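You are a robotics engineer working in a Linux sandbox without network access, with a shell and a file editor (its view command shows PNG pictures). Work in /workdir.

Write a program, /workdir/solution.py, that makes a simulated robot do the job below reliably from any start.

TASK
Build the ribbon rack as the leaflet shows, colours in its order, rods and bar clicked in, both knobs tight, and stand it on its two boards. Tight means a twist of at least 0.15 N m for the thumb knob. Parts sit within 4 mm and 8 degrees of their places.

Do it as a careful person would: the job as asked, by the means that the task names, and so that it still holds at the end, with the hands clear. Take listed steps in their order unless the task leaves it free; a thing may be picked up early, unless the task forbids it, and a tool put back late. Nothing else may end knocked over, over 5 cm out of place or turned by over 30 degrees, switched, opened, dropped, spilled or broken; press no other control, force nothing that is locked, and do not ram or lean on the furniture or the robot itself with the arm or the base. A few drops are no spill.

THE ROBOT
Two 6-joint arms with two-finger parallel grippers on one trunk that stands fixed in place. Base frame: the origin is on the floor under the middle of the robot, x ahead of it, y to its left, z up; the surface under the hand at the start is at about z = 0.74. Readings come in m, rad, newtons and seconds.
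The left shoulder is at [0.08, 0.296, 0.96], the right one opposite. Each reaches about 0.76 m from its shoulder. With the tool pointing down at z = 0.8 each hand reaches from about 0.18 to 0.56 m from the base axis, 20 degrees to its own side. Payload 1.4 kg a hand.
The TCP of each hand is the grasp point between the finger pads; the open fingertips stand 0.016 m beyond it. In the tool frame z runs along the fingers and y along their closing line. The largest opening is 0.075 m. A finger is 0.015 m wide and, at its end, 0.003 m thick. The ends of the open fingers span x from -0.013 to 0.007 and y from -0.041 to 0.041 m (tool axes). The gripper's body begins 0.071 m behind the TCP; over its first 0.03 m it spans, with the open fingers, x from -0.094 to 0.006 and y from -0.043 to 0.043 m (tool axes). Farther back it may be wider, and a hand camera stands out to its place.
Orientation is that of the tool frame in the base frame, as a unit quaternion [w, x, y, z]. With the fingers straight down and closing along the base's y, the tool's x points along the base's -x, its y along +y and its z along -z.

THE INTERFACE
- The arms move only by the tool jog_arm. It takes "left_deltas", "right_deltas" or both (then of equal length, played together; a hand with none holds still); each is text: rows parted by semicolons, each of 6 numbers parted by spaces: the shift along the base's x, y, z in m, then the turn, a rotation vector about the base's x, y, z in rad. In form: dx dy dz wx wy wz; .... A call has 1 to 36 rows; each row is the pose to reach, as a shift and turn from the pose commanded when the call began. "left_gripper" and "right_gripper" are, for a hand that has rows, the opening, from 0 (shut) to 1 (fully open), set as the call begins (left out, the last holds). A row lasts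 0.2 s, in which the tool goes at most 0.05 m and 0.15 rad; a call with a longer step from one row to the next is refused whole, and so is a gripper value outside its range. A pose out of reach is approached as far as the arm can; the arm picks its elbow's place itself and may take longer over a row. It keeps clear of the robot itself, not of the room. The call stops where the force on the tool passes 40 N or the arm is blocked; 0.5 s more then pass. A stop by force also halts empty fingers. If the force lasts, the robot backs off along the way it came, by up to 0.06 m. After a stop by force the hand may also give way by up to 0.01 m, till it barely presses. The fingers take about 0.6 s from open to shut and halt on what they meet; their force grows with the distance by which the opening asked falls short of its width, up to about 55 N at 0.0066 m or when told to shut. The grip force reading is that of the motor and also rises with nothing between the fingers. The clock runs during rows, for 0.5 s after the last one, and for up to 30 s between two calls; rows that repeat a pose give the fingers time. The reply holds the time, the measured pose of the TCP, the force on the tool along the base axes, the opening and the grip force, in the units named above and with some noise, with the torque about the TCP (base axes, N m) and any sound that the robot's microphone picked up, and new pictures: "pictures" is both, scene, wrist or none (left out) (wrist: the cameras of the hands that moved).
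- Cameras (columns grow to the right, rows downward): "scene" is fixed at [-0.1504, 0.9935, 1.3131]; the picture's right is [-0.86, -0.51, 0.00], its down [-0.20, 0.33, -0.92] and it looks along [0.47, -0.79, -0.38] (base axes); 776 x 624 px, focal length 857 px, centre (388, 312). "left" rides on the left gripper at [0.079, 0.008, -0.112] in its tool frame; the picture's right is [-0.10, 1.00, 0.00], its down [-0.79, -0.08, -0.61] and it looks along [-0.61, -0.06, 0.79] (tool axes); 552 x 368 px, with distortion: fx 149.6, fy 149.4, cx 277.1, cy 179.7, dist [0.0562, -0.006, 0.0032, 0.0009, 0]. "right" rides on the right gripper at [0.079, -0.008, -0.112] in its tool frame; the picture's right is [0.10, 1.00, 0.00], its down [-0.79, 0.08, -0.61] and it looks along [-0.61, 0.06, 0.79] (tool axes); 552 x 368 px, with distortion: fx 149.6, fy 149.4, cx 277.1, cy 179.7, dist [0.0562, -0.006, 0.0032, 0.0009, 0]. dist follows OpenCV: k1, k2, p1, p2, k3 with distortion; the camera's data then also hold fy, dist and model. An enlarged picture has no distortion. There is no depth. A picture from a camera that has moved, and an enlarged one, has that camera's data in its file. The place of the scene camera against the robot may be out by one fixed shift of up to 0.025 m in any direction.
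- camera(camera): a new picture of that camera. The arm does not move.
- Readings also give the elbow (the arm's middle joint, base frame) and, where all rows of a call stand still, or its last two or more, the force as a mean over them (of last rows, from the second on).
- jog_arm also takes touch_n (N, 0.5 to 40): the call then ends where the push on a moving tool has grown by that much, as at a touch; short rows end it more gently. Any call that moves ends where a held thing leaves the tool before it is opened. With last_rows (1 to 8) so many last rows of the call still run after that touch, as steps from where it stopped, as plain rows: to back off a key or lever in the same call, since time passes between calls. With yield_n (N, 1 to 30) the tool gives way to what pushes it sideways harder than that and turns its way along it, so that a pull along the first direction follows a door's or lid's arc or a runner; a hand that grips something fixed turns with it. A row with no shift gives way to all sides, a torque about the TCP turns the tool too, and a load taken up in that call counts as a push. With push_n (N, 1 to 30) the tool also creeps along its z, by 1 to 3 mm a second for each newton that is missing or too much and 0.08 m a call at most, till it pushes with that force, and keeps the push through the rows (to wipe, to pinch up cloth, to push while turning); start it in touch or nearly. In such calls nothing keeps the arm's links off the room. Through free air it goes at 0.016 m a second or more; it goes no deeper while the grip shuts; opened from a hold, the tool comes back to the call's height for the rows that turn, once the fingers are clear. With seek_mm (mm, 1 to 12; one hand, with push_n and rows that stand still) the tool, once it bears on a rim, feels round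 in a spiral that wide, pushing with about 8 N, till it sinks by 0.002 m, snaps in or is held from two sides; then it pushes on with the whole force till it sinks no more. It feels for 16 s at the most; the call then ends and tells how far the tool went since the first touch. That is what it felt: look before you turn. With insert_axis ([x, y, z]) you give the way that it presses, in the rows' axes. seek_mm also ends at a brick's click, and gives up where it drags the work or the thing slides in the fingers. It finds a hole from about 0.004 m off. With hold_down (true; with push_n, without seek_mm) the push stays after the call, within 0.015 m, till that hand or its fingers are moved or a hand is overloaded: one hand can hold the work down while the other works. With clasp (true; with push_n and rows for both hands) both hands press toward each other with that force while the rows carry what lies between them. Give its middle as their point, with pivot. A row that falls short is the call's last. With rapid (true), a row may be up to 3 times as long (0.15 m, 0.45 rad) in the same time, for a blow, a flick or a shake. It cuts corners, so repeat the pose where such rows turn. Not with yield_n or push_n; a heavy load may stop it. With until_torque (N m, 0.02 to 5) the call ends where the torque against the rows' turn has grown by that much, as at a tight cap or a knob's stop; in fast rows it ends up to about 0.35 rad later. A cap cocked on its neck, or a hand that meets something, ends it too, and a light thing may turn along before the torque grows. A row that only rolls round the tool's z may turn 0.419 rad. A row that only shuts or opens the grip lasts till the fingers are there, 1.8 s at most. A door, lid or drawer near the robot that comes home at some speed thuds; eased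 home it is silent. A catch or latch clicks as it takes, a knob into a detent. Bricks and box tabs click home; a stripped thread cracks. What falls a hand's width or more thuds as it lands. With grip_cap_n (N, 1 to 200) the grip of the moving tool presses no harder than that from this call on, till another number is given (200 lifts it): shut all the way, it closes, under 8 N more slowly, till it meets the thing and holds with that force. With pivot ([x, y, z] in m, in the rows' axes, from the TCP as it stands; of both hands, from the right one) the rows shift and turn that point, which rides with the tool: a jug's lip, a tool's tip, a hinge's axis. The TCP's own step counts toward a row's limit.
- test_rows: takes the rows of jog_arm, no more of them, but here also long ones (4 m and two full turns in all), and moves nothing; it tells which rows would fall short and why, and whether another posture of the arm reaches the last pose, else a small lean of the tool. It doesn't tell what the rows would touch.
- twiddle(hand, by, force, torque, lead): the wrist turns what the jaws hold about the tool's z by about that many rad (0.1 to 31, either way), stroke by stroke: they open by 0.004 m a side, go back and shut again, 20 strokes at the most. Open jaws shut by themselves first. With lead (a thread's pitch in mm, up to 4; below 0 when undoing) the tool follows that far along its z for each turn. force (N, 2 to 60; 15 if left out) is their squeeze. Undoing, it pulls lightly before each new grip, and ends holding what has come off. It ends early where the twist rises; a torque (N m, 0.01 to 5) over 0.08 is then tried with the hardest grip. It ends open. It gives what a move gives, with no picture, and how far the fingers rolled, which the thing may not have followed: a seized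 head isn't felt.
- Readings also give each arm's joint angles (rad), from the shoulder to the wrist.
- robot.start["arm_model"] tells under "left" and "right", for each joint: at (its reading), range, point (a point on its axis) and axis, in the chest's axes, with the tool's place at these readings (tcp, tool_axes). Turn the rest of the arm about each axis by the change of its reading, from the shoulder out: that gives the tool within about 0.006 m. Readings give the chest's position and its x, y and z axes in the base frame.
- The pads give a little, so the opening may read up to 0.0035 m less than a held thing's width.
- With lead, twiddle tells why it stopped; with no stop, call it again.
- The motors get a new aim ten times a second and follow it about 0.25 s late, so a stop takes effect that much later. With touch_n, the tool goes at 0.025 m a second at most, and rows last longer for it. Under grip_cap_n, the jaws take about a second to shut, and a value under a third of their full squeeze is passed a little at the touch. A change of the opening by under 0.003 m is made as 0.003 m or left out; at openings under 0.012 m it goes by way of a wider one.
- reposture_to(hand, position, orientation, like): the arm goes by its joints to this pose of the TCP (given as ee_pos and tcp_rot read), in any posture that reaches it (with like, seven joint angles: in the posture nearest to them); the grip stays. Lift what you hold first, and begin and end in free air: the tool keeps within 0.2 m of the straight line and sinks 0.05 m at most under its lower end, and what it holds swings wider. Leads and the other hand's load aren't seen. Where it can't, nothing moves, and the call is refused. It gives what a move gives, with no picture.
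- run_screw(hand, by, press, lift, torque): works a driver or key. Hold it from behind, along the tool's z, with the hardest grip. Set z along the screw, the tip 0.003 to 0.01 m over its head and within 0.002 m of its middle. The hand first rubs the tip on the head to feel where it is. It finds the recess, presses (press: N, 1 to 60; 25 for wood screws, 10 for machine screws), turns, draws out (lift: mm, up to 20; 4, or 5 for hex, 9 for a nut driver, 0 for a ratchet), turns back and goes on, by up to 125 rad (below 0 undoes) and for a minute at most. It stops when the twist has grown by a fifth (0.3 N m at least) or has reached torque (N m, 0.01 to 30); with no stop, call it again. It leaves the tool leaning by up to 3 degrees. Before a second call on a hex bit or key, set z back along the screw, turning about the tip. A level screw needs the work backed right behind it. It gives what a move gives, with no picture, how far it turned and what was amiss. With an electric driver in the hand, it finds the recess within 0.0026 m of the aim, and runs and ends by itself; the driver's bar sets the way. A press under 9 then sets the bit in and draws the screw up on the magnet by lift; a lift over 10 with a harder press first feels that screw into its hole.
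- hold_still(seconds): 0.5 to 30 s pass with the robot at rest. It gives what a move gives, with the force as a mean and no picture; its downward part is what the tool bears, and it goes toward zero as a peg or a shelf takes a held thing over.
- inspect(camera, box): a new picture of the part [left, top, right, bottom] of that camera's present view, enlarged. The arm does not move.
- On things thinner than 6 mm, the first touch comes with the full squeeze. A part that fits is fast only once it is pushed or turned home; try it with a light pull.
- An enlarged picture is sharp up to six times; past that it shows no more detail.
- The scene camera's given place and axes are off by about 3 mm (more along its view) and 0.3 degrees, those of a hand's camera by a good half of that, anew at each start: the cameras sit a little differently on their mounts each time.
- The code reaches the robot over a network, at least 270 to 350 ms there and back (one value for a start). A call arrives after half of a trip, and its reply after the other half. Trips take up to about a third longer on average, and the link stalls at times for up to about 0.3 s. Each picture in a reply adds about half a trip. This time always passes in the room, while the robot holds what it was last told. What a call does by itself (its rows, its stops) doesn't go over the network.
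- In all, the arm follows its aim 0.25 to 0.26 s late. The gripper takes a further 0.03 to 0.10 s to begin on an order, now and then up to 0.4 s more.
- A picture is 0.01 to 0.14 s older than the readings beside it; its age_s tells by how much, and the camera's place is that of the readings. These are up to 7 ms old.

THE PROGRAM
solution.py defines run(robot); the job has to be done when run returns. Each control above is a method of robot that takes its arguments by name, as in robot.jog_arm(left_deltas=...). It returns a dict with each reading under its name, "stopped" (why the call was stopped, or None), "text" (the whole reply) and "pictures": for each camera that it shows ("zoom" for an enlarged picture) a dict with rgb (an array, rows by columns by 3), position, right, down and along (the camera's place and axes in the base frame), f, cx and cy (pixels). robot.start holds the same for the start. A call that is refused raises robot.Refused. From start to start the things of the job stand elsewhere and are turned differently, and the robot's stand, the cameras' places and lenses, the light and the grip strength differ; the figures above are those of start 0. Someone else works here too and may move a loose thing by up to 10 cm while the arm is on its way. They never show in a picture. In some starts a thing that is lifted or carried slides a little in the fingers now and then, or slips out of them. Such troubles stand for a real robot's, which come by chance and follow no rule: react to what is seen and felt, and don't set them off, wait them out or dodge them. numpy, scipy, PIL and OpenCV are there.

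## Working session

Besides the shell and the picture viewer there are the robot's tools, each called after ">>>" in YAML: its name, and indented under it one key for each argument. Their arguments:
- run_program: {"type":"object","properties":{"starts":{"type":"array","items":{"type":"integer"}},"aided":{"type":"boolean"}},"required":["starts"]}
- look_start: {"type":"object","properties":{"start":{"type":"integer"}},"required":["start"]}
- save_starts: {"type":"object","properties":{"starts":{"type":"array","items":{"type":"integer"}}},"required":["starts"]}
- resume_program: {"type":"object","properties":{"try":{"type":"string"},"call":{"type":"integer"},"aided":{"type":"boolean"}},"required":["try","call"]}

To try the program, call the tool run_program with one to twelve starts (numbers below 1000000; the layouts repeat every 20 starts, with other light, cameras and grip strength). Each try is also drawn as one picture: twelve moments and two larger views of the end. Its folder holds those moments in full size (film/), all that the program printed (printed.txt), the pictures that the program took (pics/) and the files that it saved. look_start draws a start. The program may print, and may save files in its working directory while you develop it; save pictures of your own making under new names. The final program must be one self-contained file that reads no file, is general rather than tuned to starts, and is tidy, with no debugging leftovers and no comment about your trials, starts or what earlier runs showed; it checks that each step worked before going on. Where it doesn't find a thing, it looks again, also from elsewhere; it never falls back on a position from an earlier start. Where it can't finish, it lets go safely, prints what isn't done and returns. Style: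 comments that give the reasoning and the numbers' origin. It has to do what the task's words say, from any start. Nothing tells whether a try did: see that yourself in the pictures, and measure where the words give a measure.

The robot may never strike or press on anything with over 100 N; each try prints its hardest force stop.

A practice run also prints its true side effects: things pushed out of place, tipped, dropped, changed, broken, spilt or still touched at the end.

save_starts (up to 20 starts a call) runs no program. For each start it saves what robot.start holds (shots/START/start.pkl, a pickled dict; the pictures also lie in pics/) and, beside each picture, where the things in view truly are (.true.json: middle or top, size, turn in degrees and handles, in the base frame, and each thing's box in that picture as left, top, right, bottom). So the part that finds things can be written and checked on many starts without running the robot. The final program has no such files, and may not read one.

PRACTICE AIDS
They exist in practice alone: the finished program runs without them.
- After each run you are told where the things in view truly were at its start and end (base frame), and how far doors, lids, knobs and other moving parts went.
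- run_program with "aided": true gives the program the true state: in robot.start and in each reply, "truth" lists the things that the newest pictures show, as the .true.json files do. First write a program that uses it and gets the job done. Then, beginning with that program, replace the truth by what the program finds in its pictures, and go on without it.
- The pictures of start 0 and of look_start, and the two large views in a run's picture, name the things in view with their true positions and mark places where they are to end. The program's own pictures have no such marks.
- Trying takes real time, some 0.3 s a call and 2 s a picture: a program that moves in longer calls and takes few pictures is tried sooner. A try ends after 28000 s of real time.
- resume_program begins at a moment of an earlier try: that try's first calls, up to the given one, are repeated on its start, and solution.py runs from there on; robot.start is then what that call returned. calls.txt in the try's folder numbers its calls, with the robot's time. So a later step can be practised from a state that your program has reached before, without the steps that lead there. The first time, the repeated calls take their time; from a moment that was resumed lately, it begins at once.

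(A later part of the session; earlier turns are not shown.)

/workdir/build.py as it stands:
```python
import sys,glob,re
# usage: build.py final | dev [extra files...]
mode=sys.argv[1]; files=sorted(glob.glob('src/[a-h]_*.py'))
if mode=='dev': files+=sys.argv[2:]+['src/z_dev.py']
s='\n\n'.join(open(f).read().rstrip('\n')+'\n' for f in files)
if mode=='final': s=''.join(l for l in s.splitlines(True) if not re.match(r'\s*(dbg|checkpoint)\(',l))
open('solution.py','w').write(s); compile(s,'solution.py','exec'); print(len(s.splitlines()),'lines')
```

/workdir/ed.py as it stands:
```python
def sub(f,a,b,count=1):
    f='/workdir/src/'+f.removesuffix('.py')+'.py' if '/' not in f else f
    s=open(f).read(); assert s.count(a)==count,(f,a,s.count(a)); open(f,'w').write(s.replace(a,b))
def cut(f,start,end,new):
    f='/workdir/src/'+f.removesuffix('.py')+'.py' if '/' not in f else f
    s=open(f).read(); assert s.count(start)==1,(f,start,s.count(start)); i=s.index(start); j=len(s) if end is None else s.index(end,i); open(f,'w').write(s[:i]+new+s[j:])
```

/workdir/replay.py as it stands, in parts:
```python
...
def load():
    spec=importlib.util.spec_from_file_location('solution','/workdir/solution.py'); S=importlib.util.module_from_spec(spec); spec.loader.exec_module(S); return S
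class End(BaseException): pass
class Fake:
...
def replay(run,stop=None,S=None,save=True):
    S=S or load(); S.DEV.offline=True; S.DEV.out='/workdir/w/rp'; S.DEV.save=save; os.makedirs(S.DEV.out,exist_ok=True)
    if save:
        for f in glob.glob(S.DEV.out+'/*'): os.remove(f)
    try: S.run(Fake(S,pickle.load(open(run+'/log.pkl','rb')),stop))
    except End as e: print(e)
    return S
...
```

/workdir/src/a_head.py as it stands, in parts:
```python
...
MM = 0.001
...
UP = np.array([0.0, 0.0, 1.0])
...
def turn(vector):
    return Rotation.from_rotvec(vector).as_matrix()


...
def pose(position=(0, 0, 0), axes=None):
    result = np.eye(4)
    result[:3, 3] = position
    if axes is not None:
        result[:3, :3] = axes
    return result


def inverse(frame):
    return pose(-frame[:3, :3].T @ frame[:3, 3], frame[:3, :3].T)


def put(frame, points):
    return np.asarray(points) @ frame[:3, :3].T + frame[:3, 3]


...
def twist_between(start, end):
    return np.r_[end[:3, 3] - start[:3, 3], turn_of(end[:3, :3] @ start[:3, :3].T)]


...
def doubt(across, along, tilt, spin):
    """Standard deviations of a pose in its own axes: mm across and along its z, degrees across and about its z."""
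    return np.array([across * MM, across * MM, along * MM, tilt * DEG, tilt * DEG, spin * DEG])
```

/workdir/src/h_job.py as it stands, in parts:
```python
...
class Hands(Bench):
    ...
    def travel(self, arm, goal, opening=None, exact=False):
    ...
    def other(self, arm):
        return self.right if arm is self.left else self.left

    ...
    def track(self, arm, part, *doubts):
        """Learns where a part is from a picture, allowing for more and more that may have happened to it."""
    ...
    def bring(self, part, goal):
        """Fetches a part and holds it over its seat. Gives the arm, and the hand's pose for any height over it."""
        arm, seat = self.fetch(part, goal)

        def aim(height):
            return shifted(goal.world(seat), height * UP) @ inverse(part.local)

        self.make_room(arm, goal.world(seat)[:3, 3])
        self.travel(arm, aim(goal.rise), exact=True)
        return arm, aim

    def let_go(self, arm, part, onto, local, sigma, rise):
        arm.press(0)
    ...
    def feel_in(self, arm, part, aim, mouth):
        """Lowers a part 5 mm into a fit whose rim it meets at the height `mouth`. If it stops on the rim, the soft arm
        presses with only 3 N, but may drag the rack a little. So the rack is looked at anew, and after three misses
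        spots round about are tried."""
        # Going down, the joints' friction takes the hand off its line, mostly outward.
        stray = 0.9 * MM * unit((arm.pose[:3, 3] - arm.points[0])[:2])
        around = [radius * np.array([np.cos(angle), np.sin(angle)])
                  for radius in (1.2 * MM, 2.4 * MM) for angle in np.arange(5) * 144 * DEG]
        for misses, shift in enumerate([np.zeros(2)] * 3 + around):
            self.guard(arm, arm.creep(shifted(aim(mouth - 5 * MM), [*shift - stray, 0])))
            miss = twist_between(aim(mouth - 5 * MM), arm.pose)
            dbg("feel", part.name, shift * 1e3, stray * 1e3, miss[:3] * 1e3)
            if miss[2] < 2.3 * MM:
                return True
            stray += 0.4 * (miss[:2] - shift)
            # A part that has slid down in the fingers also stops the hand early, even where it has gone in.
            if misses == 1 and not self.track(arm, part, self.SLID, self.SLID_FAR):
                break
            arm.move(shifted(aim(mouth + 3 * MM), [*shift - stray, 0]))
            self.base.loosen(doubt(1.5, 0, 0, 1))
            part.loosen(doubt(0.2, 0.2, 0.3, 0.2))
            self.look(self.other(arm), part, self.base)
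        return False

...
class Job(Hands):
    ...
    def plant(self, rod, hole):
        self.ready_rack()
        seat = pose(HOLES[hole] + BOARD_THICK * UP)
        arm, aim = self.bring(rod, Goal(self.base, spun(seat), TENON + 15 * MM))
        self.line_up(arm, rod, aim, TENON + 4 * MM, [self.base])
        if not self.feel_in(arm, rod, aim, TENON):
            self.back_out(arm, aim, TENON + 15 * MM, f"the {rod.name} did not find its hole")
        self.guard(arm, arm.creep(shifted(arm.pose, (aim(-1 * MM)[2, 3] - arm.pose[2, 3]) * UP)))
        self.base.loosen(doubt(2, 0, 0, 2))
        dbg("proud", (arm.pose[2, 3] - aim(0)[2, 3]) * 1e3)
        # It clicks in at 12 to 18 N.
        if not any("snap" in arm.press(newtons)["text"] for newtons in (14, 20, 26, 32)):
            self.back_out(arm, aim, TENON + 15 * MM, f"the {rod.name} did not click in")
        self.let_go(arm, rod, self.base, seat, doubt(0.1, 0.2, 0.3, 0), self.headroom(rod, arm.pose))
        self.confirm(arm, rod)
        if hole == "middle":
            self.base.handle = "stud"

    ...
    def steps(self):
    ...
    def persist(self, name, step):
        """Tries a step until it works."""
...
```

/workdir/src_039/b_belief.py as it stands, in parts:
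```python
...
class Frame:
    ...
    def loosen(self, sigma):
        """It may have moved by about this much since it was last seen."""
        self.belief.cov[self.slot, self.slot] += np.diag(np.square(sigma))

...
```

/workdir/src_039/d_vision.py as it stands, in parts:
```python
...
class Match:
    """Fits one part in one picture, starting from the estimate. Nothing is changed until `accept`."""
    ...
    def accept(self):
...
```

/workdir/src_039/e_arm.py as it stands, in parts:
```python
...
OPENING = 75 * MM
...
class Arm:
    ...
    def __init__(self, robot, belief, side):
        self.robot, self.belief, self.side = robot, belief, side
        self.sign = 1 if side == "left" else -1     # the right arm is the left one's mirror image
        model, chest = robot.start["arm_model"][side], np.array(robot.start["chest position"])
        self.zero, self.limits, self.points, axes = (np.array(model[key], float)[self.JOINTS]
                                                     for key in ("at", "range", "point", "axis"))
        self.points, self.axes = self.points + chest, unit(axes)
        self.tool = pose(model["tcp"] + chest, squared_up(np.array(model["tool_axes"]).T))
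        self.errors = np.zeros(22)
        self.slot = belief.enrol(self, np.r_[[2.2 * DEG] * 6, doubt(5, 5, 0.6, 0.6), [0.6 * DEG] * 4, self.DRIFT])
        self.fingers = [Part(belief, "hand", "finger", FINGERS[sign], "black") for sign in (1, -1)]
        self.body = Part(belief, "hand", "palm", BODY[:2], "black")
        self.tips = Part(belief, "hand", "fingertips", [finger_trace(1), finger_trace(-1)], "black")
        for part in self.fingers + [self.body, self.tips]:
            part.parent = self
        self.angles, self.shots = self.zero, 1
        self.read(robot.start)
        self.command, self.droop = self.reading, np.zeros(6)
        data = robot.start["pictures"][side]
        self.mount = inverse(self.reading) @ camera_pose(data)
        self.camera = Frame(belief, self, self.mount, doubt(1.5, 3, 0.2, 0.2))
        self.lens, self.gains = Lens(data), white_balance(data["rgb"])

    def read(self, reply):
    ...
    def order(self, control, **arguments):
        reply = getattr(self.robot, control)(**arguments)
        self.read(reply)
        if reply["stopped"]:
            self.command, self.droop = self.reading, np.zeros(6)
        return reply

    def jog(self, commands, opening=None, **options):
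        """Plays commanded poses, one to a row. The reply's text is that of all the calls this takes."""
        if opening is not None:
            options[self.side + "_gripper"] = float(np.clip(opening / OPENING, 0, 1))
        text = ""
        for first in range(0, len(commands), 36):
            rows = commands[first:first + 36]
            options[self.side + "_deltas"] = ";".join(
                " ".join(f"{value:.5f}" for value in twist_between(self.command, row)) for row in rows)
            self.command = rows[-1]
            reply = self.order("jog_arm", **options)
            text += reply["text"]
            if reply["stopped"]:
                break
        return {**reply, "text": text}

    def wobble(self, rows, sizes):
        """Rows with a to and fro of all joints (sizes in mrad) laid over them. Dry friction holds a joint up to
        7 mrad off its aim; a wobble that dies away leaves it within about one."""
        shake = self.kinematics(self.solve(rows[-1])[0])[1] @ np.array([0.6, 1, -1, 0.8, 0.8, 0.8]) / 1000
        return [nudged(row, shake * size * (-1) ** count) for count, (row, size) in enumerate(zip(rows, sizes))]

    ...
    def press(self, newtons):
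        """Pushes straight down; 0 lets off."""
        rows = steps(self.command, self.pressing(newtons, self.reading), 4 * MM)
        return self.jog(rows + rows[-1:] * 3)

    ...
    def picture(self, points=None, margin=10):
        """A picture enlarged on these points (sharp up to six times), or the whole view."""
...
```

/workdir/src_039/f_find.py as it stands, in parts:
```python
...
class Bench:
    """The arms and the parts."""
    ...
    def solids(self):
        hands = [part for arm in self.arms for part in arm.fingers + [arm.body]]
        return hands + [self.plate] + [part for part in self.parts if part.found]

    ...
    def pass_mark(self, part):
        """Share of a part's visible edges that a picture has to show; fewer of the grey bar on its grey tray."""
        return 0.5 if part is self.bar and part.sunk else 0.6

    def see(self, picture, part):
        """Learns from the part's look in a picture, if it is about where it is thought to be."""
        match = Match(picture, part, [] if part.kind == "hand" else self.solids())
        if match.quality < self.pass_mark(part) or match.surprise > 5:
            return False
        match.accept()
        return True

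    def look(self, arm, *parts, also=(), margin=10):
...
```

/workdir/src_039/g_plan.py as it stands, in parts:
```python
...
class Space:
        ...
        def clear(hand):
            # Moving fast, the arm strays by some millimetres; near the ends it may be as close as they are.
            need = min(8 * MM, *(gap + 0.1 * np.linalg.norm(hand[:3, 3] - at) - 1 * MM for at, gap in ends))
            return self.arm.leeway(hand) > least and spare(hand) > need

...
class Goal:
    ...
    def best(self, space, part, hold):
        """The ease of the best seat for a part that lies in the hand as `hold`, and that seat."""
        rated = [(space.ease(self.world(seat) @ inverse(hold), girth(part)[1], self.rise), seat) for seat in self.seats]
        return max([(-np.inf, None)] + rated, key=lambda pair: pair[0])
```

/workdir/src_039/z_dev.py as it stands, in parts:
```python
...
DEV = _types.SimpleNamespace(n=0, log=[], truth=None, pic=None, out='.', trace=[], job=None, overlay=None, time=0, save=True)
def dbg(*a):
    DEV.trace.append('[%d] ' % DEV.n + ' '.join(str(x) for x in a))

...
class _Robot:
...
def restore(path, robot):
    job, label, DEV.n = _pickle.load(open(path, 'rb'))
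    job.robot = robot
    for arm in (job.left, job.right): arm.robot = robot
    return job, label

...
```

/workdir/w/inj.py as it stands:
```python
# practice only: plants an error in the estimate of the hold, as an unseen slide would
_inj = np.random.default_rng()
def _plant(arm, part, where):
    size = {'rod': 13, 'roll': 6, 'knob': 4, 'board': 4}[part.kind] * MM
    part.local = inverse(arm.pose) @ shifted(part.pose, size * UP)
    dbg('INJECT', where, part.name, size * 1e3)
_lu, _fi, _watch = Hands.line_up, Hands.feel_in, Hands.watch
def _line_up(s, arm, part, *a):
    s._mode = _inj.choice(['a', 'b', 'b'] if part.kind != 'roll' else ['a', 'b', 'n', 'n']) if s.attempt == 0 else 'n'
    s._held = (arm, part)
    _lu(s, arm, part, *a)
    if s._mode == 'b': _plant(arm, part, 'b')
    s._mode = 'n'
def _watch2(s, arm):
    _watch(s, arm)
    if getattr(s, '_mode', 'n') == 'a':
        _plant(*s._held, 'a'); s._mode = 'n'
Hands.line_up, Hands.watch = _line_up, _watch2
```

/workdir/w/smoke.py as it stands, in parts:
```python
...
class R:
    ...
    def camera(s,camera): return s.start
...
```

View /workdir/w/m.png

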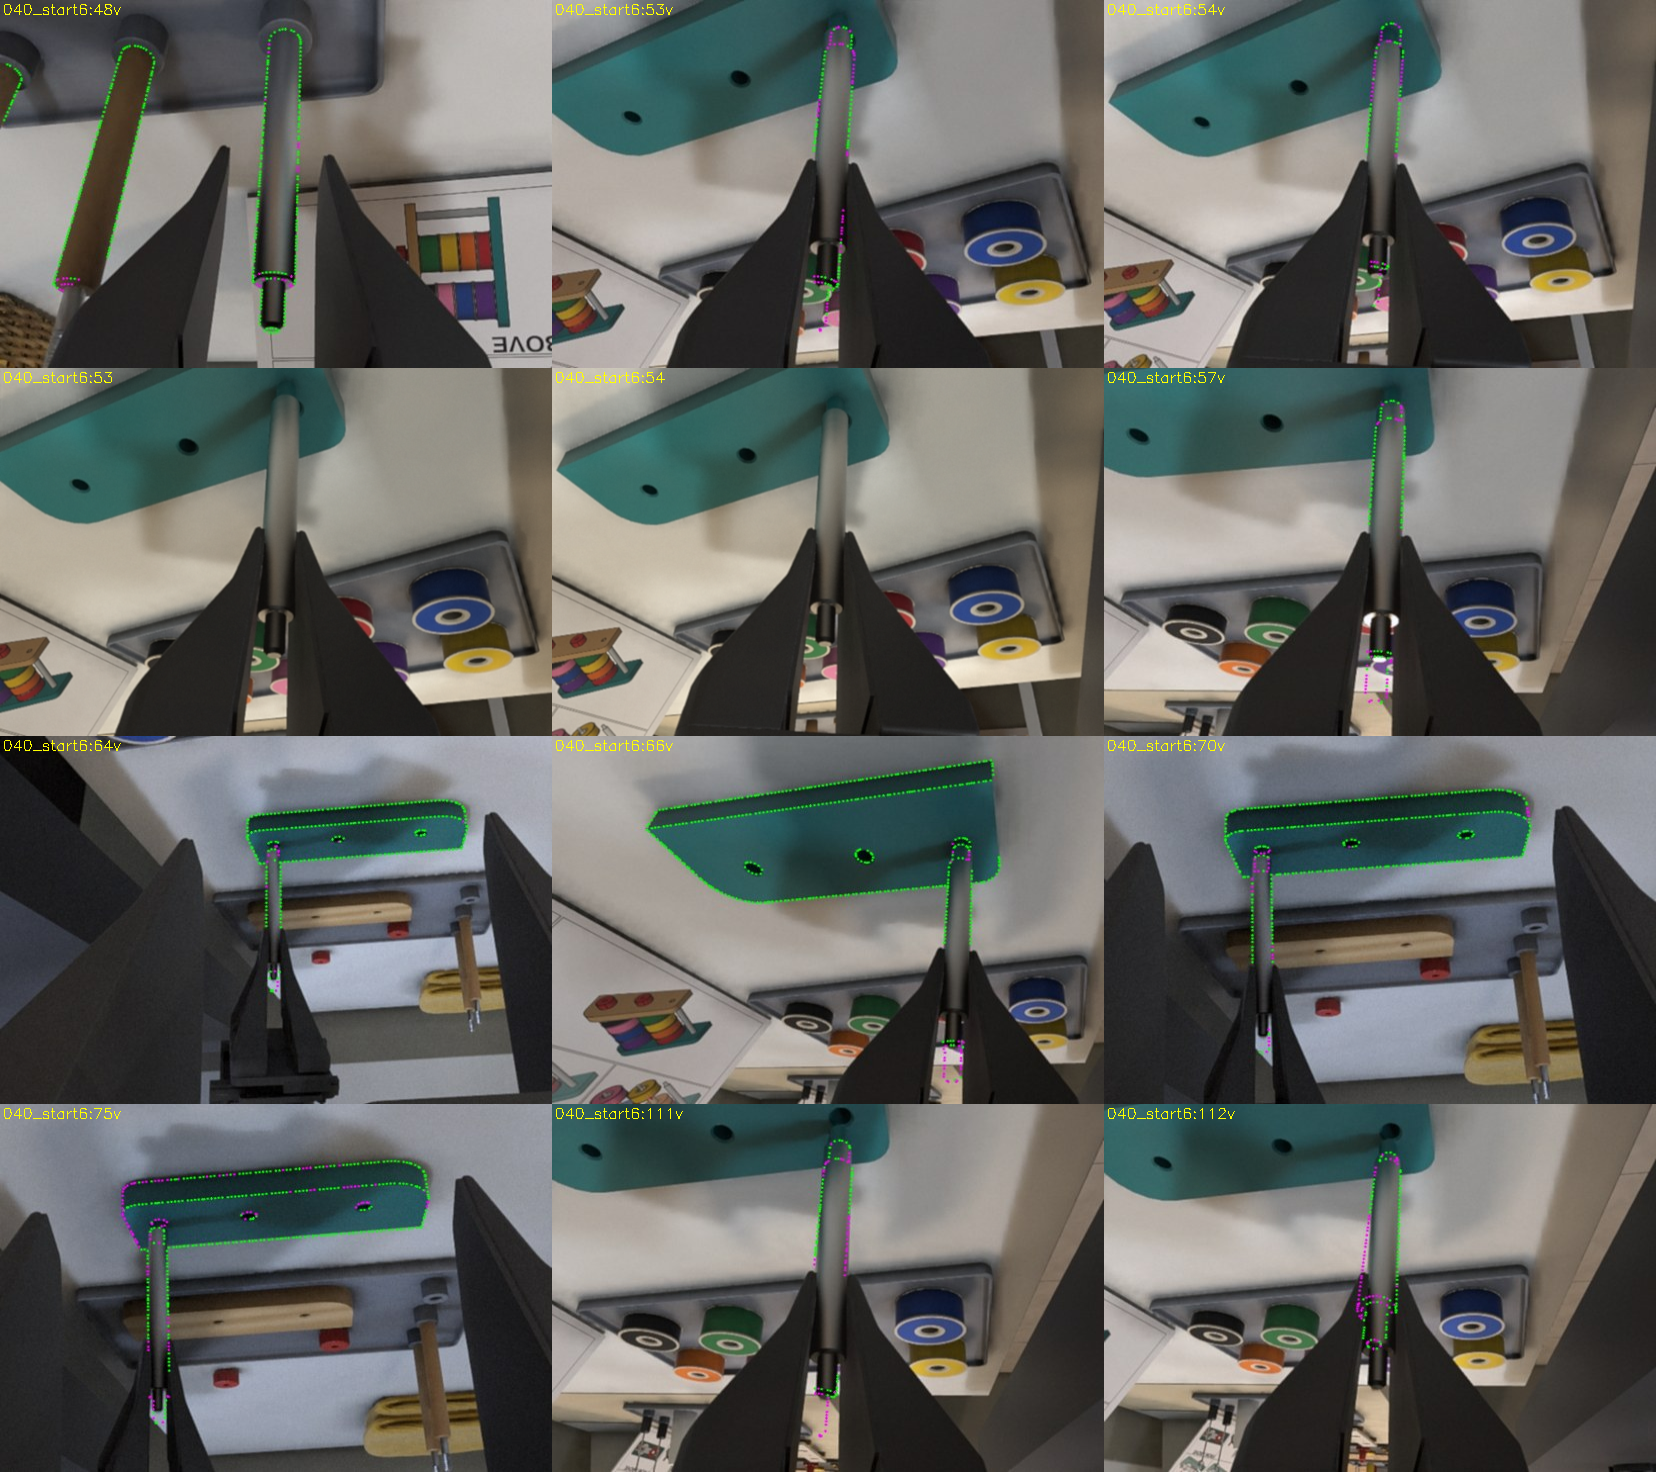

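```bash
cd /workdir && cat replay.py; nproc; grep -n "class Part" -A48 src/c_shapes.py
```

```text
import sys,pickle,os,glob,importlib.util
def load():
    spec=importlib.util.spec_from_file_location('solution','/workdir/solution.py'); S=importlib.util.module_from_spec(spec); spec.loader.exec_module(S); return S
class End(BaseException): pass
class Fake:
    class Refused(Exception): pass
    def __init__(s,S,log,stop=None): s.S=S; s.log=log; s.i=0; s.start=S._unpack(log[0][2]); s.stop=stop or len(log)-1
    def __getattr__(s,name):
        def call(**kw):
            s.i+=1
            if s.i>s.stop: raise End('end of log')
            if s.log[s.i][0]!=name: raise End('diverged at %d: %s vs %s'%(s.i,name,s.log[s.i][0]))
            r=s.log[s.i][2]
            if isinstance(r,str): raise s.Refused(r)
            return s.S._unpack(r)
        return call
def replay(run,stop=None,S=None,save=True):
    S=S or load(); S.DEV.offline=True; S.DEV.out='/workdir/w/rp'; S.DEV.save=save; os.makedirs(S.DEV.out,exist_ok=True)
    if save:
        for f in glob.glob(S.DEV.out+'/*'): os.remove(f)
    try: S.run(Fake(S,pickle.load(open(run+'/log.pkl','rb')),stop))
    except End as e: print(e)
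    return S
if __name__=='__main__': replay(sys.argv[1],int(sys.argv[2]) if len(sys.argv)>2 else None)
2
146:class Part(Frame):
147-    """A frame with a shape. It takes part in pictures only once it has been found."""
148-
149-    def __init__(self, belief, kind, name, shape, paint):
150-        super().__init__(belief)
151-        self.kind, self.name, self.shape, self.paint = kind, name, shape, paint
152-        self.handle = kind      # what the fingers take it by; for the teal board that changes as the rack grows
153-        self.skin = np.concatenate([piece.skin for piece in shape])
154-        self.rough = 0.3 * MM if kind == "knob" else 0     # a knob's flutes stray this far from its outline
155-        self.round = kind in ("rod", "roll", "knob")
156-        self.found = False
157-        self.fallen = False     # it may lie on its side, or aslant on something
158-        self.sunk = False       # a rod's tenon is out of sight in a socket
159-
160-    def loosen(self, sigma):
161-        if self.parent is None:
162-            # On the table, across and along mean level and upright, however the part lies.
163-            sigma = np.sqrt(np.kron(np.eye(2), self.local[:3, :3].T ** 2) @ sigma ** 2)
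164-        # How a round part is turned about its axis neither shows nor matters.
165-        super().loosen(sigma * [1, 1, 1, 1, 1, not self.round])
166-
167-    @property
168-    def on_side(self):
169-        return abs(self.axis[2]) < 0.7
170-
171-    def rides_on(self, carrier):
172-        return self.parent is carrier or isinstance(self.parent, Part) and self.parent.rides_on(carrier)
173-
174-    def edges(self, eye):
175-        """The edges that face the eye, in base axes."""
176-        here = self.pose
177-        result = np.concatenate([piece.edges(put(inverse(here), eye)) for piece in self.shape[self.sunk:]])
178-        result["at"] = put(here, result["at"])
179-        result["along"] = result["along"] @ here[:3, :3].T
180-        result["out"] = result["out"] @ here[:3, :3].T
181-        return result
182-
183-    def hides(self, eye, points, margin):
184-        """Which points lie behind this part, grown by `margin`."""
185-        back = inverse(self.pose)
186-        eye, points = put(back, eye), put(back, points)
187-        hidden = np.zeros(len(points), bool)
188-        for piece in self.shape:
189-            if piece.planes is not None:
190-                hidden |= screens(piece.planes - [0, 0, 0, margin], eye, points)
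191-        return hidden
192-
193-
```

```bash
cd /workdir && for d in runs/03[3-8]_* runs/040_*; do [ -f $d/trace.txt ] && awk -v d=$d '/INJECT/{inj=1} /=====/{inj=0} / match /{ if (!inj && match($0,/q [0-9.]+ n [0-9]+ s [0-9.]+ mm \[[^]]*\]/)) { s=substr($0,RSTART,RLENGTH); gsub(/[][]/," ",s); split(s,a," "); if (a[2]>0.75 && a[10]<-4.5 && a[6]<5) print d, $0 } }' $d/trace.txt; done | sed -E "s/ +/ /g" | cut -c6-140 | head -50
```

```text
033_start41 [6] match teal board q 1.00 n 377 s 1.2 mm [ 5. -6.8 -8.7] deg [-0.4 2.9 -5.3] f 711
033_start41 [91] match guide bar q 0.77 n 153 s 1.6 mm [ -4. -19.1 -5.1] deg [ 0.5 -0.8 -22.2] f 506
033_start46 [2] match fingertips q 0.95 n 59 s 2.5 mm [ 0.6 0.7 -4.7] deg [-0.1 0. -0. ] f 642
033_start51 [24] match knob q 0.98 n 135 s 2.2 mm [ 1.5 -2.3 -4.7] deg [ 0.9 0. -0. ] f 923
033_start52 [16] match teal board q 0.98 n 351 s 1.1 mm [-12.8 -2.7 -6.1] deg [-0.7 2.4 1. ] f 598
033_start54 [16] match teal board q 0.98 n 330 s 1.4 mm [ 5.3 -2.1 -6. ] deg [-1.7 0.8 2.2] f 525
033_start59 [18] match teal board q 1.00 n 460 s 1.2 mm [ 3.4 -15.5 -12.1] deg [-1.9 1.5 -1.3] f 817
035_start75 [36] match teal board q 0.96 n 260 s 1.1 mm [ 0. 0.2 -5.6] deg [ 0.3 -0.6 -0.2] f 276
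038_start100 [16] match teal board q 1.00 n 300 s 0.9 mm [-12.6 -6.1 -11.4] deg [-1.1 1.8 -1. ] f 769
038_start81 [6] match teal board q 1.00 n 360 s 1.2 mm [ 5.1 -7.3 -9.2] deg [-0.4 2.9 -5. ] f 710
038_start90 [355] match closing board q 0.86 n 321 s 3.3 mm [ 29.1 -17.6 -11.9] deg [14.5 2.6 -2.5] f 397
038_start92 [16] match teal board q 0.98 n 337 s 1.2 mm [-12.4 -0.7 -6.3] deg [-0.8 2.4 1.5] f 598
038_start93 [487] match knob q 1.00 n 153 s 2.7 mm [ 5.7 -10.7 -5.7] deg [-0.1 0.1 -0. ] f 902
038_start94 [17] match teal board q 0.98 n 336 s 1.2 mm [ 4. -3. -5.6] deg [-1.6 0.7 1.9] f 520
038_start94 [478] match knob q 1.00 n 152 s 2.5 mm [ 5.3 -9.6 -4.8] deg [0. 0.1 0. ] f 902
038_start99 [16] match teal board q 0.99 n 444 s 1.2 mm [ 4.5 -13.9 -12. ] deg [-1.8 1.6 -1. ] f 806
040_start12 [17] match teal board q 0.98 n 338 s 1.1 mm [-13.2 -2.2 -6.1] deg [-0.8 2.4 1.1] f 598
040_start17 [4] match fingertips q 1.00 n 57 s 2.4 mm [ 0.5 1.1 -4.6] deg [ 0.1 0.2 -0. ] f 642
040_start17 [6] match teal board q 1.00 n 401 s 1.8 mm [ 6.2 -7.2 -12.8] deg [ 0.8 4.2 -0.9] f 772
040_start17 [314] match purple roll q 0.91 n 253 s 4.9 mm [ -5.4 0.2 -10.3] deg [ 0.2 0.7 -0.2] f 883
040_start17 [357] match red roll q 0.96 n 229 s 0.9 mm [ 0.7 -0.6 -4.6] deg [0.5 0.2 0. ] f 847
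040_start19 [18] match teal board q 1.00 n 444 s 1.2 mm [ 4.3 -15. -12.6] deg [-1.8 1.7 -1.1] f 816
040_start3 [15] match teal board q 0.98 n 421 s 1.9 mm [ -3.4 -13.5 -22.9] deg [-0.8 4.5 -1.6] f 866
040_start6 [123] match guide bar q 0.76 n 151 s 1.8 mm [ -1.8 -11.5 -6.5] deg [ 0.4 0.5 -0.7] f 525
040_start6 [129] match guide bar q 0.78 n 140 s 1.4 mm [ 3.3 -13. -9.9] deg [ 5.6 -1.3 7.2] f 638
040_start6 [129] match guide bar q 0.80 n 140 s 1.0 mm [ -3. -10.2 -5.5] deg [-3.7 1.7 3.6] f 638
040_start6 [136] match guide bar q 0.85 n 152 s 1.8 mm [-0.9 -8.5 -4.7] deg [ 0.2 -0.9 0.4] f 413
040_start6 [136] match guide bar q 0.82 n 136 s 1.8 mm [ 1.4 -6.3 -4.8] deg [ 0.2 -0.9 0.2] f 413
```

```bash
cd /workdir && for s in 3 6 8 10 12 15 17 19; do echo "== $s"; grep -i "snap\|INJECT . \(guide\|rod\)\|MISHAP\|===== click\|===== putting_on_the_purple\|thud" runs/040_start$s/trace.txt | sed -E "s/ +/ /g; s/\] ~.* t[0-9]+ /] /" | cut -c1-110 | head -16; done
```

```text
== 3
[69] ===== clicking_the_guide_bar_into_the_bar_hole t 125 cpu 7
[88] INJECT b guide bar 13.000000000000002
[130] MISHAP the guide bar did not find its hole
[140] MISHAP the teal board is not where it was
[162] MISHAP the teal board is not where it was
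[181] MISHAP there is no room for the hand at the guide bar
== 6
[42] ===== clicking_the_guide_bar_into_the_bar_hole t 67 cpu 4
[54] MISHAP the guide bar lies oddly in the fingers
[110] MISHAP the guide bar did not find its hole
[112] MISHAP the guide bar lies oddly in the fingers
== 8
[40] ===== clicking_the_guide_bar_into_the_bar_hole t 60 cpu 4
[60] INJECT b guide bar 13.000000000000002
[102] MISHAP the guide bar did not find its hole
[122] heard: snap
[127] ===== clicking_the_rod_into_the_middle_hole t 250 cpu 10
[146] INJECT b rod 13.000000000000002
[166] heard: snap
[171] ===== clicking_the_rod_into_the_far_hole t 350 cpu 13
[189] INJECT b rod 13.000000000000002
[206] heard: snap
[211] ===== putting_on_the_purple_roll t 443 cpu 16
[592] MISHAP the teal board is not where it was
== 10
[40] ===== clicking_the_guide_bar_into_the_bar_hole t 60 cpu 4
[49] INJECT a guide bar 13.000000000000002
[56] MISHAP the guide bar lies oddly in the fingers
[111] MISHAP the guide bar did not find its hole
[131] MISHAP the guide bar did not click in
[177] heard: snap
[182] ===== clicking_the_rod_into_the_middle_hole t 377 cpu 21
[202] INJECT b rod 13.000000000000002
[226] heard: snap
[231] ===== clicking_the_rod_into_the_far_hole t 489 cpu 25
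[240] INJECT a rod 13.000000000000002
[259] heard: snap
[264] ===== putting_on_the_purple_roll t 570 cpu 27
[451] MISHAP the green roll is not where it was
== 12
[47] ===== clicking_the_guide_bar_into_the_bar_hole t 74 cpu 5
[70] INJECT b guide bar 13.000000000000002
[74] heard: snap
[78] MISHAP the guide bar did not find its hole
[88] MISHAP the teal board is not where it was
== 15
[60] ===== clicking_the_guide_bar_into_the_bar_hole t 114 cpu 7
[70] INJECT a guide bar 13.000000000000002
[122] MISHAP the guide bar did not find its hole
[151] MISHAP the guide bar did not click in
[153] MISHAP the guide bar lies oddly in the fingers
[222] heard: snap
[227] ===== clicking_the_rod_into_the_middle_hole t 478 cpu 24
[252] INJECT a rod 13.000000000000002
[280] heard: snap
[285] ===== clicking_the_rod_into_the_far_hole t 622 cpu 28
[296] INJECT a rod 13.000000000000002
[352] MISHAP the rod did not click in
[375] heard: snap
[380] ===== putting_on_the_purple_roll t 831 cpu 34
[637] MISHAP the knob is not where it was
== 17
[39] ===== clicking_the_guide_bar_into_the_bar_hole t 64 cpu 4
[61] INJECT b guide bar 13.000000000000002
[104] MISHAP the guide bar did not find its hole
[157] heard: snap
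[162] ===== clicking_the_rod_into_the_middle_hole t 314 cpu 11
[173] INJECT a rod 13.000000000000002
[191] heard: snap
[196] ===== clicking_the_rod_into_the_far_hole t 398 cpu 14
[213] INJECT b rod 13.000000000000002
[255] MISHAP the rod did not find its hole
[284] heard: snap
[289] ===== putting_on_the_purple_roll t 590 cpu 21
[308] MISHAP the purple roll is not where it was
[380] MISHAP the blue roll is not where it was
== 19
[43] ===== clicking_the_guide_bar_into_the_bar_hole t 65 cpu 5
[63] INJECT b guide bar 13.000000000000002
[71] MISHAP the guide bar did not find its hole
[125] MISHAP the guide bar did not find its hole
[180] MISHAP the guide bar did not find its hole
[252] heard: snap
[257] ===== clicking_the_rod_into_the_middle_hole t 551 cpu 38
[283] INJECT a rod 13.000000000000002
[302] heard: snap
[307] ===== clicking_the_rod_into_the_far_hole t 683 cpu 41
[326] INJECT b rod 13.000000000000002
[359] heard: snap
[364] ===== putting_on_the_purple_roll t 809 cpu 46
```

```bash
cd /workdir && cp -r src src_040 && python build.py dev && cat > w/snap.py <<'EOF'
# collects own-camera views of held rods from logged runs
import sys,glob,pickle,copy,re
sys.path.insert(0,'/workdir')
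import replay
S=replay.load(); S.DEV.offline=True; S.DEV.save=False
out=[]; cur={}
see=S.Bench.see
def spy(s,picture,part):
    if part.kind=='rod' and part.parent in s.arms and picture.camera is part.parent.camera:
        picture.cache={}
        out.append((cur['run'],S.DEV.n,pickle.dumps((s,picture,part))))
        cur['k']+=1
        if cur['k']>=cur['max']: raise replay.End('enough')
    return see(s,picture,part)
S.Bench.see=spy
for d in sorted(glob.glob('/workdir/runs/038_*')+glob.glob('/workdir/runs/040_*')):
    log=pickle.load(open(d+'/log.pkl','rb'))
    cks=sorted(glob.glob(d+'/ck*clicking*'))
    for ck in cks[:2 if d.endswith(('81','86','88','90')) else 1]:
        fake=replay.Fake(S,log); rb=S._Robot(fake)
        job,label=S.restore(ck,rb); fake.i=S.DEV.n
        cur.update(run=d[14:],k=0,max=6 if d.endswith('040_start6') else 1 if '040' in d else 3)
        step=[st for n,st in job.steps() if n.replace(' ','_')==label][0]
        try: job.persist(label,step)
        except replay.End as e:
            if 'enough' not in str(e): print(d,e)
        S.DEV.log.clear()
pickle.dump(out,open('/workdir/w/snaps.pkl','wb')); print(len(out))
EOF
time python w/snap.py
```

```text
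2126 lines
While clicking_the_guide_bar_into_the_bar_hole: the guide bar lies oddly in the fingers.
61
real	0m47.752s
user	0m49.435s
sys	0m2.734s
```

```bash
cd /workdir && cat > w/e2.py <<'EOF'
import sys; sys.path.insert(0,'/workdir')
from ed import *
sub('f_find','''        if match.quality < self.pass_mark(part) or match.surprise > 5:
            return False
        match.accept()
        return True
''','''        if part.kind == "rod" and part.parent is picture.camera.parent and (match.quality < 0.85 or match.surprise > 3):
            match = self.follow_slide(picture, part, match)
        if match.quality < self.pass_mark(part) or match.surprise > 5:
            return False
        match.accept()
        return True

    def follow_slide(self, picture, rod, match):
        """A held rod may have slid along itself. Its sides fit all the same, and one of its steps may pass for the
        next, 12 mm on. So a match is begun every 3 mm, and the best replaces the given one if it is clearly better."""
        held, before, trials = rod.local, self.belief.cov.copy(), []
        rod.loosen(doubt(1, 1.5, 2, 0))
        for slide in np.arange(-15, 25, 3) * MM:
            rod.local = held @ pose(-slide * UP)
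            trials.append((Match(picture, rod, self.solids()), rod.local))
        best, rod.local = max(trials, key=lambda trial: trial[0].quality)
        dbg("slides", "%.2f" % match.quality, np.array([trial[0].quality for trial in trials]))
        if best.quality > max(0.7, match.quality + 0.08):
            return best
        rod.local, self.belief.cov = held, before
        return match
''')
EOF
python w/e2.py && python build.py dev && cat > w/ts.py <<'EOF'
import sys,pickle,numpy as np,time
sys.path.insert(0,'/workdir')
import replay
S=replay.load(); S.DEV.offline=True; S.DEV.save=False; MM=1e-3
snaps=pickle.load(open('/workdir/w/snaps.pkl','rb'))
k,n=int(sys.argv[1]),int(sys.argv[2]); rng=np.random.default_rng(k)
for run,call,blob in snaps[k::n]:
    res=[]; ref=None
    for e in (0,5,9,13,18):
        job,pic,part=pickle.loads(blob); S.DEV.trace.clear()
        start=part.local
        if e: part.local=part.local@S.pose([0,0,58*MM],S.turn(rng.normal(size=3)*[1,1,0]*S.DEG))@S.pose([0,0,(e-58)*MM])
        ok=job.see(pic,part)
        sl=[l for l in S.DEV.trace if 'slides' in l]
        q=[l for l in S.DEV.trace if 'match' in l][0].split(' q ')[1][:4] if ' q ' in S.DEV.trace[0] else '--'
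        rel=S.inverse(job.other(job.other(part.parent)).camera.pose)@part.pose
        tip=S.put(rel,[0,0,-12*MM])
        if e==0:
            ref=tip; moved=(S.inverse(start)@part.local)[2,3]/MM; first=f"{ok:d} q{q} dz{moved:5.1f}"; sl0=sl
        else: res.append(f"{'ok' if ok else 'NO'}{np.linalg.norm(tip-ref)/MM:5.1f}")
    print(run,call,part.name[:5],first,'|',' '.join(res), sl0[0].split('slides')[1][5:] if sl0 and ('start6' in run or abs(moved)>2) else '',flush=True)
EOF
time (OMP_NUM_THREADS=1 python w/ts.py 0 2 > w/o0.txt & OMP_NUM_THREADS=1 python w/ts.py 1 2 > w/o1.txt; wait); sort w/o0.txt w/o1.txt
```

```text
2143 lines
038_start100 52 guide 1 q0.89 dz  0.8 | ok  0.8 ok  0.5 ok  0.7 ok  0.7 
038_start100 58 guide 1 q0.93 dz  0.0 | ok  2.0 ok  0.2 ok  0.2 ok  0.1 
038_start100 60 guide 1 q0.93 dz  0.0 | ok  0.4 ok  0.1 ok  1.3 ok  1.6 
038_start81 107 rod 1 q0.80 dz -1.0 | ok  1.0 ok  0.7 ok  1.4 ok  1.1 
038_start81 109 rod 1 q0.84 dz  1.1 | ok  5.4 ok  5.5 ok  5.4 ok  2.5 
038_start81 115 rod 1 q0.83 dz  0.0 | ok  4.5 ok  0.9 ok  0.8 ok  2.9 
038_start81 83 guide 1 q0.83 dz -1.0 | ok  2.3 ok  1.1 ok  0.4 ok  0.6 
038_start81 89 guide 1 q0.88 dz  0.1 | ok  0.2 ok  1.8 ok  1.2 ok  0.8 
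038_start81 91 guide 1 q0.85 dz  0.0 | ok  1.1 ok  1.0 ok  0.0 ok  1.5 
038_start86 53 guide 1 q0.88 dz -0.5 | ok  0.3 ok  1.4 ok  1.6 ok  1.6 
038_start86 60 guide 1 q0.98 dz -0.1 | ok  1.1 ok  1.3 ok  0.7 ok  0.3 
038_start86 62 guide 1 q0.90 dz -0.0 | ok  0.6 ok  0.9 ok  0.1 ok  0.7 
038_start86 79 rod 1 q0.80 dz  0.7 | ok  1.0 ok  3.1 ok  2.9 ok  3.1 
038_start86 81 rod 1 q0.88 dz  0.5 | ok  2.7 ok  2.8 ok  3.0 ok  3.0 
038_start86 86 rod 1 q0.80 dz  0.1 | ok  2.0 ok  3.0 ok  1.8 ok  1.8 
038_start88 51 guide 1 q0.96 dz  1.1 | ok  1.0 ok  0.1 ok  0.0 ok  0.6 
038_start88 58 guide 1 q0.90 dz  0.2 | ok  1.2 ok  1.1 ok  0.3 ok  0.1 
038_start88 60 guide 1 q0.85 dz -0.1 | ok  0.7 ok  0.1 ok  0.4 ok  0.5 
038_start88 77 rod 1 q0.94 dz  0.1 | ok  3.8 NO  8.9 ok  2.2 ok  0.6 
038_start88 79 rod 1 q0.95 dz  0.3 | NO  5.1 ok  0.2 ok  0.2 ok  0.4 
038_start88 84 rod 1 q0.99 dz  0.0 | ok  0.6 ok  0.8 ok  0.3 ok  1.2 
038_start90 49 guide 1 q0.85 dz -0.9 | ok  2.7 ok  2.5 ok  2.4 ok  2.3 
038_start90 56 guide 1 q0.88 dz -0.1 | ok  1.7 ok  1.4 NO  7.7 ok  1.4 
038_start90 58 guide 1 q0.88 dz -0.0 | ok  1.6 ok  1.3 ok  1.4 ok  1.4 
038_start90 77 rod 1 q0.85 dz  0.8 | ok  1.8 ok  3.1 ok  3.7 ok  3.6 
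038_start90 79 rod 1 q0.96 dz  0.5 | ok  2.9 ok  0.6 ok  0.6 ok  0.4 
038_start90 84 rod 1 q0.96 dz  0.1 | ok  1.1 ok  1.5 ok  0.5 ok  1.6 
038_start91 59 guide 1 q0.89 dz  0.0 | ok  0.5 ok  0.2 ok  0.8 ok  0.1 
038_start91 65 guide 1 q0.85 dz  0.1 | ok  1.1 ok  1.1 ok  0.2 ok  0.5 
038_start91 68 guide 1 q0.89 dz  0.0 | ok  0.2 ok  1.4 ok  0.8 ok  0.1 
038_start92 55 guide 1 q0.86 dz -0.2 | ok  1.5 ok  0.2 ok  0.2 ok  0.2 
038_start92 61 guide 1 q0.79 dz  0.1 | ok  0.3 ok  0.2 ok 12.9 ok  0.7 
038_start92 65 guide 1 q0.85 dz  0.1 | ok  0.9 ok  0.7 ok  0.6 ok  1.8 
038_start93 59 guide 1 q0.86 dz  0.4 | ok  0.2 ok 10.3 NO 11.5 ok  0.3 
038_start93 65 guide 1 q0.92 dz  0.1 | ok  0.4 ok  1.0 ok  1.5 ok  0.2 
038_start93 67 guide 1 q0.91 dz  0.1 | ok  0.5 ok  0.4 ok  0.9 ok  0.2 
038_start94 59 guide 1 q0.91 dz -1.4 | ok  0.4 ok  0.4 ok  0.4 ok  0.1 
038_start94 65 guide 1 q0.87 dz -0.0 | ok  0.9 ok  2.3 ok  0.3 ok  0.7 
038_start94 68 guide 1 q0.86 dz  0.0 | ok  0.2 ok  0.5 ok  0.2 ok  0.3 
038_start95 70 guide 1 q0.87 dz -0.5 | ok  4.0 ok 11.0 ok  0.2 ok  0.1 
038_start95 77 guide 1 q0.83 dz  0.1 | ok  1.4 ok  0.9 ok  0.7 ok  1.4 
038_start95 80 guide 1 q0.83 dz -0.0 | ok  2.1 ok  1.6 ok  0.1 ok  1.5 
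038_start96 53 guide 1 q0.81 dz -0.9 | ok  0.1 ok  2.6 ok  2.8 ok  0.2 
038_start96 59 guide 1 q0.91 dz -0.0 | ok  1.5 ok  1.5 ok  1.4 ok  0.2 
038_start96 61 guide 1 q0.91 dz -0.0 | ok  1.9 ok  0.5 ok  0.7 ok  1.4 
038_start99 52 guide 1 q0.92 dz -0.5 | ok  0.8 ok  0.6 ok  1.1 ok  0.4 
038_start99 58 guide 1 q0.89 dz -0.1 | ok  1.2 ok  1.2 ok  1.3 ok  1.0 
038_start99 60 guide 1 q0.91 dz  0.0 | ok  1.0 ok  0.6 ok  0.3 ok  1.2 
040_start10 48 guide 1 q0.84 dz -0.4 | ok  2.0 ok  1.3 ok  0.8 ok  0.6 
040_start12 57 guide 1 q0.84 dz  0.0 | ok  0.9 ok  1.0 ok  0.8 ok  1.2 
040_start15 69 guide 1 q0.94 dz  0.9 | ok  2.0 ok  1.6 ok  1.7 ok  0.9 
040_start17 50 guide 1 q0.87 dz  1.3 | ok  0.8 ok  3.5 ok  3.3 ok  3.5 
040_start19 53 guide 1 q0.91 dz  0.6 | ok  2.1 ok  2.1 ok  2.1 ok  2.1 
040_start3 77 guide 1 q0.88 dz -0.1 | ok  1.6 ok  0.2 ok  1.2 ok  0.2 
040_start6 53 guide 1 q0.50 dz-13.8 | ok  0.4 ok  0.0 ok  5.6 NO 31.8  [0.47 0.39 0.46 0.46 0.42 0.58 0.52 0.63 0.79 0.76 0.76 0.78 0.78 0.57]
040_start6 54 guide 1 q0.59 dz-14.1 | ok  2.0 ok 27.2 ok 28.0 ok 20.6  [0.68 0.5  0.47 0.56 0.55 0.58 0.58 0.56 0.58 0.74 0.8  0.79 0.59 0.78]
040_start6 55 guide 1 q0.61 dz-13.8 | ok  1.2 ok  5.6 ok  0.2 NO 31.9  [0.38 0.44 0.4  0.44 0.4  0.6  0.61 0.62 0.77 0.75 0.79 0.76 0.63 0.67]
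040_start6 57 guide 1 q0.60 dz-12.3 | ok  1.0 ok  0.1 ok  1.2 NO 30.6  [0.48 0.48 0.6  0.6  0.48 0.63 0.62 0.79 0.79 0.81 0.8  0.82 0.63 0.5 ]
040_start6 63 guide 1 q0.61 dz-10.3 | ok  0.7 ok  0.5 ok  0.4 ok  0.1  [0.49 0.43 0.48 0.64 0.68 0.64 0.68 0.84 0.87 0.85 0.81 0.79 0.75 0.63]
040_start6 66 guide 1 q0.62 dz-12.1 | ok  0.7 ok  0.7 ok  3.7 ok  3.6  [0.51 0.62 0.45 0.64 0.62 0.65 0.62 0.85 0.83 0.84 0.86 0.8  0.69 0.59]
040_start8 51 guide 1 q0.88 dz -1.0 | ok  2.4 ok  2.0 ok  0.0 ok  0.1 
real	1m52.108s
user	3m37.558s
sys	0m1.301s
```

```bash
cd /workdir && cat > w/e2.py <<'EOF'
import sys; sys.path.insert(0,'/workdir')
from ed import *
sub('e_arm','''        self.angles, self.shots = self.zero, 1
''','''        self.angles, self.shots = self.zero, 1
        self.clicked = False        # whether a click has been heard since a part was last brought to its seat
''')
sub('e_arm','''        self.read(reply)
        if reply["stopped"]:
''','''        self.read(reply)
        self.clicked |= "snap" in reply["text"]
        if reply["stopped"]:
''')
cut('e_arm','        """Plays commanded poses, one to a row.','    def wobble','''        """Plays commanded poses, one to a row, in as many calls as that takes."""
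        if opening is not None:
            options[self.side + "_gripper"] = float(np.clip(opening / OPENING, 0, 1))
        for first in range(0, len(commands), 36):
            rows = commands[first:first + 36]
            options[self.side + "_deltas"] = ";".join(
                " ".join(f"{value:.5f}" for value in twist_between(self.command, row)) for row in rows)
            self.command = rows[-1]
            reply = self.order("jog_arm", **options)
            if reply["stopped"]:
                break
        return reply

''')
sub('h_job','''        self.travel(arm, aim(goal.rise), exact=True)
        return arm, aim
''','''        self.travel(arm, aim(goal.rise), exact=True)
        arm.clicked = False
        return arm, aim
''')
sub('h_job','''        for misses, shift in enumerate([np.zeros(2)] * 3 + around):
''','''        for shift in [np.zeros(2)] * 3 + around:
''')
sub('h_job','''            if miss[2] < 2.3 * MM:
''','''            if miss[2] < 2.3 * MM or arm.clicked:
''')
sub('h_job','''            if misses == 1 and not self.track(arm, part, self.SLID, self.SLID_FAR):
''','''            if not self.track(arm, part, np.zeros(6), self.SLID, self.SLID_FAR):
''')
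sub('h_job','''        # It clicks in at 12 to 18 N.
        if not any("snap" in arm.press(newtons)["text"] for newtons in (14, 20, 26, 32)):
''','''        # It clicks in at 12 to 18 N.
        for newtons in (14, 20, 26, 32):
            if not arm.clicked:
                arm.press(newtons)
        if not arm.clicked:
''')
EOF
python w/e2.py && grep -n '"text"' src/[a-h]_*.py; grep -h -i "snap" runs/038_*/trace.txt runs/040_*/trace.txt | sed -E 's/.* t[0-9]+ +//' | sort | uniq -c; for d in runs/038_*; do grep -c snap $d/trace.txt; done | tr '\n' ' '
python - <<'EOF'
import pickle
log=pickle.load(open('/workdir/runs/038_start81/log.pkl','rb'))
print(sorted({l[0] for l in log}), sum('snap' in l[2].get('text','') for l in log if isinstance(l[2],dict)))
EOF
cat w/inj.py > w/inj2.py; cat >> w/inj2.py <<'EOF'
_steps = Job.steps
Job.steps = lambda s: islice(_steps(s), 5)
EOF
python build.py dev w/inj2.py; awk 'length>120' src/[a-h]_*.py
```

```text
src/e_arm.py:183:        self.clicked |= "snap" in reply["text"]
     52 heard: snap
3 3 3 3 3 3 3 3 3 3 3 3 ['camera', 'inspect', 'jog_arm', 'start'] 3
2169 lines
```

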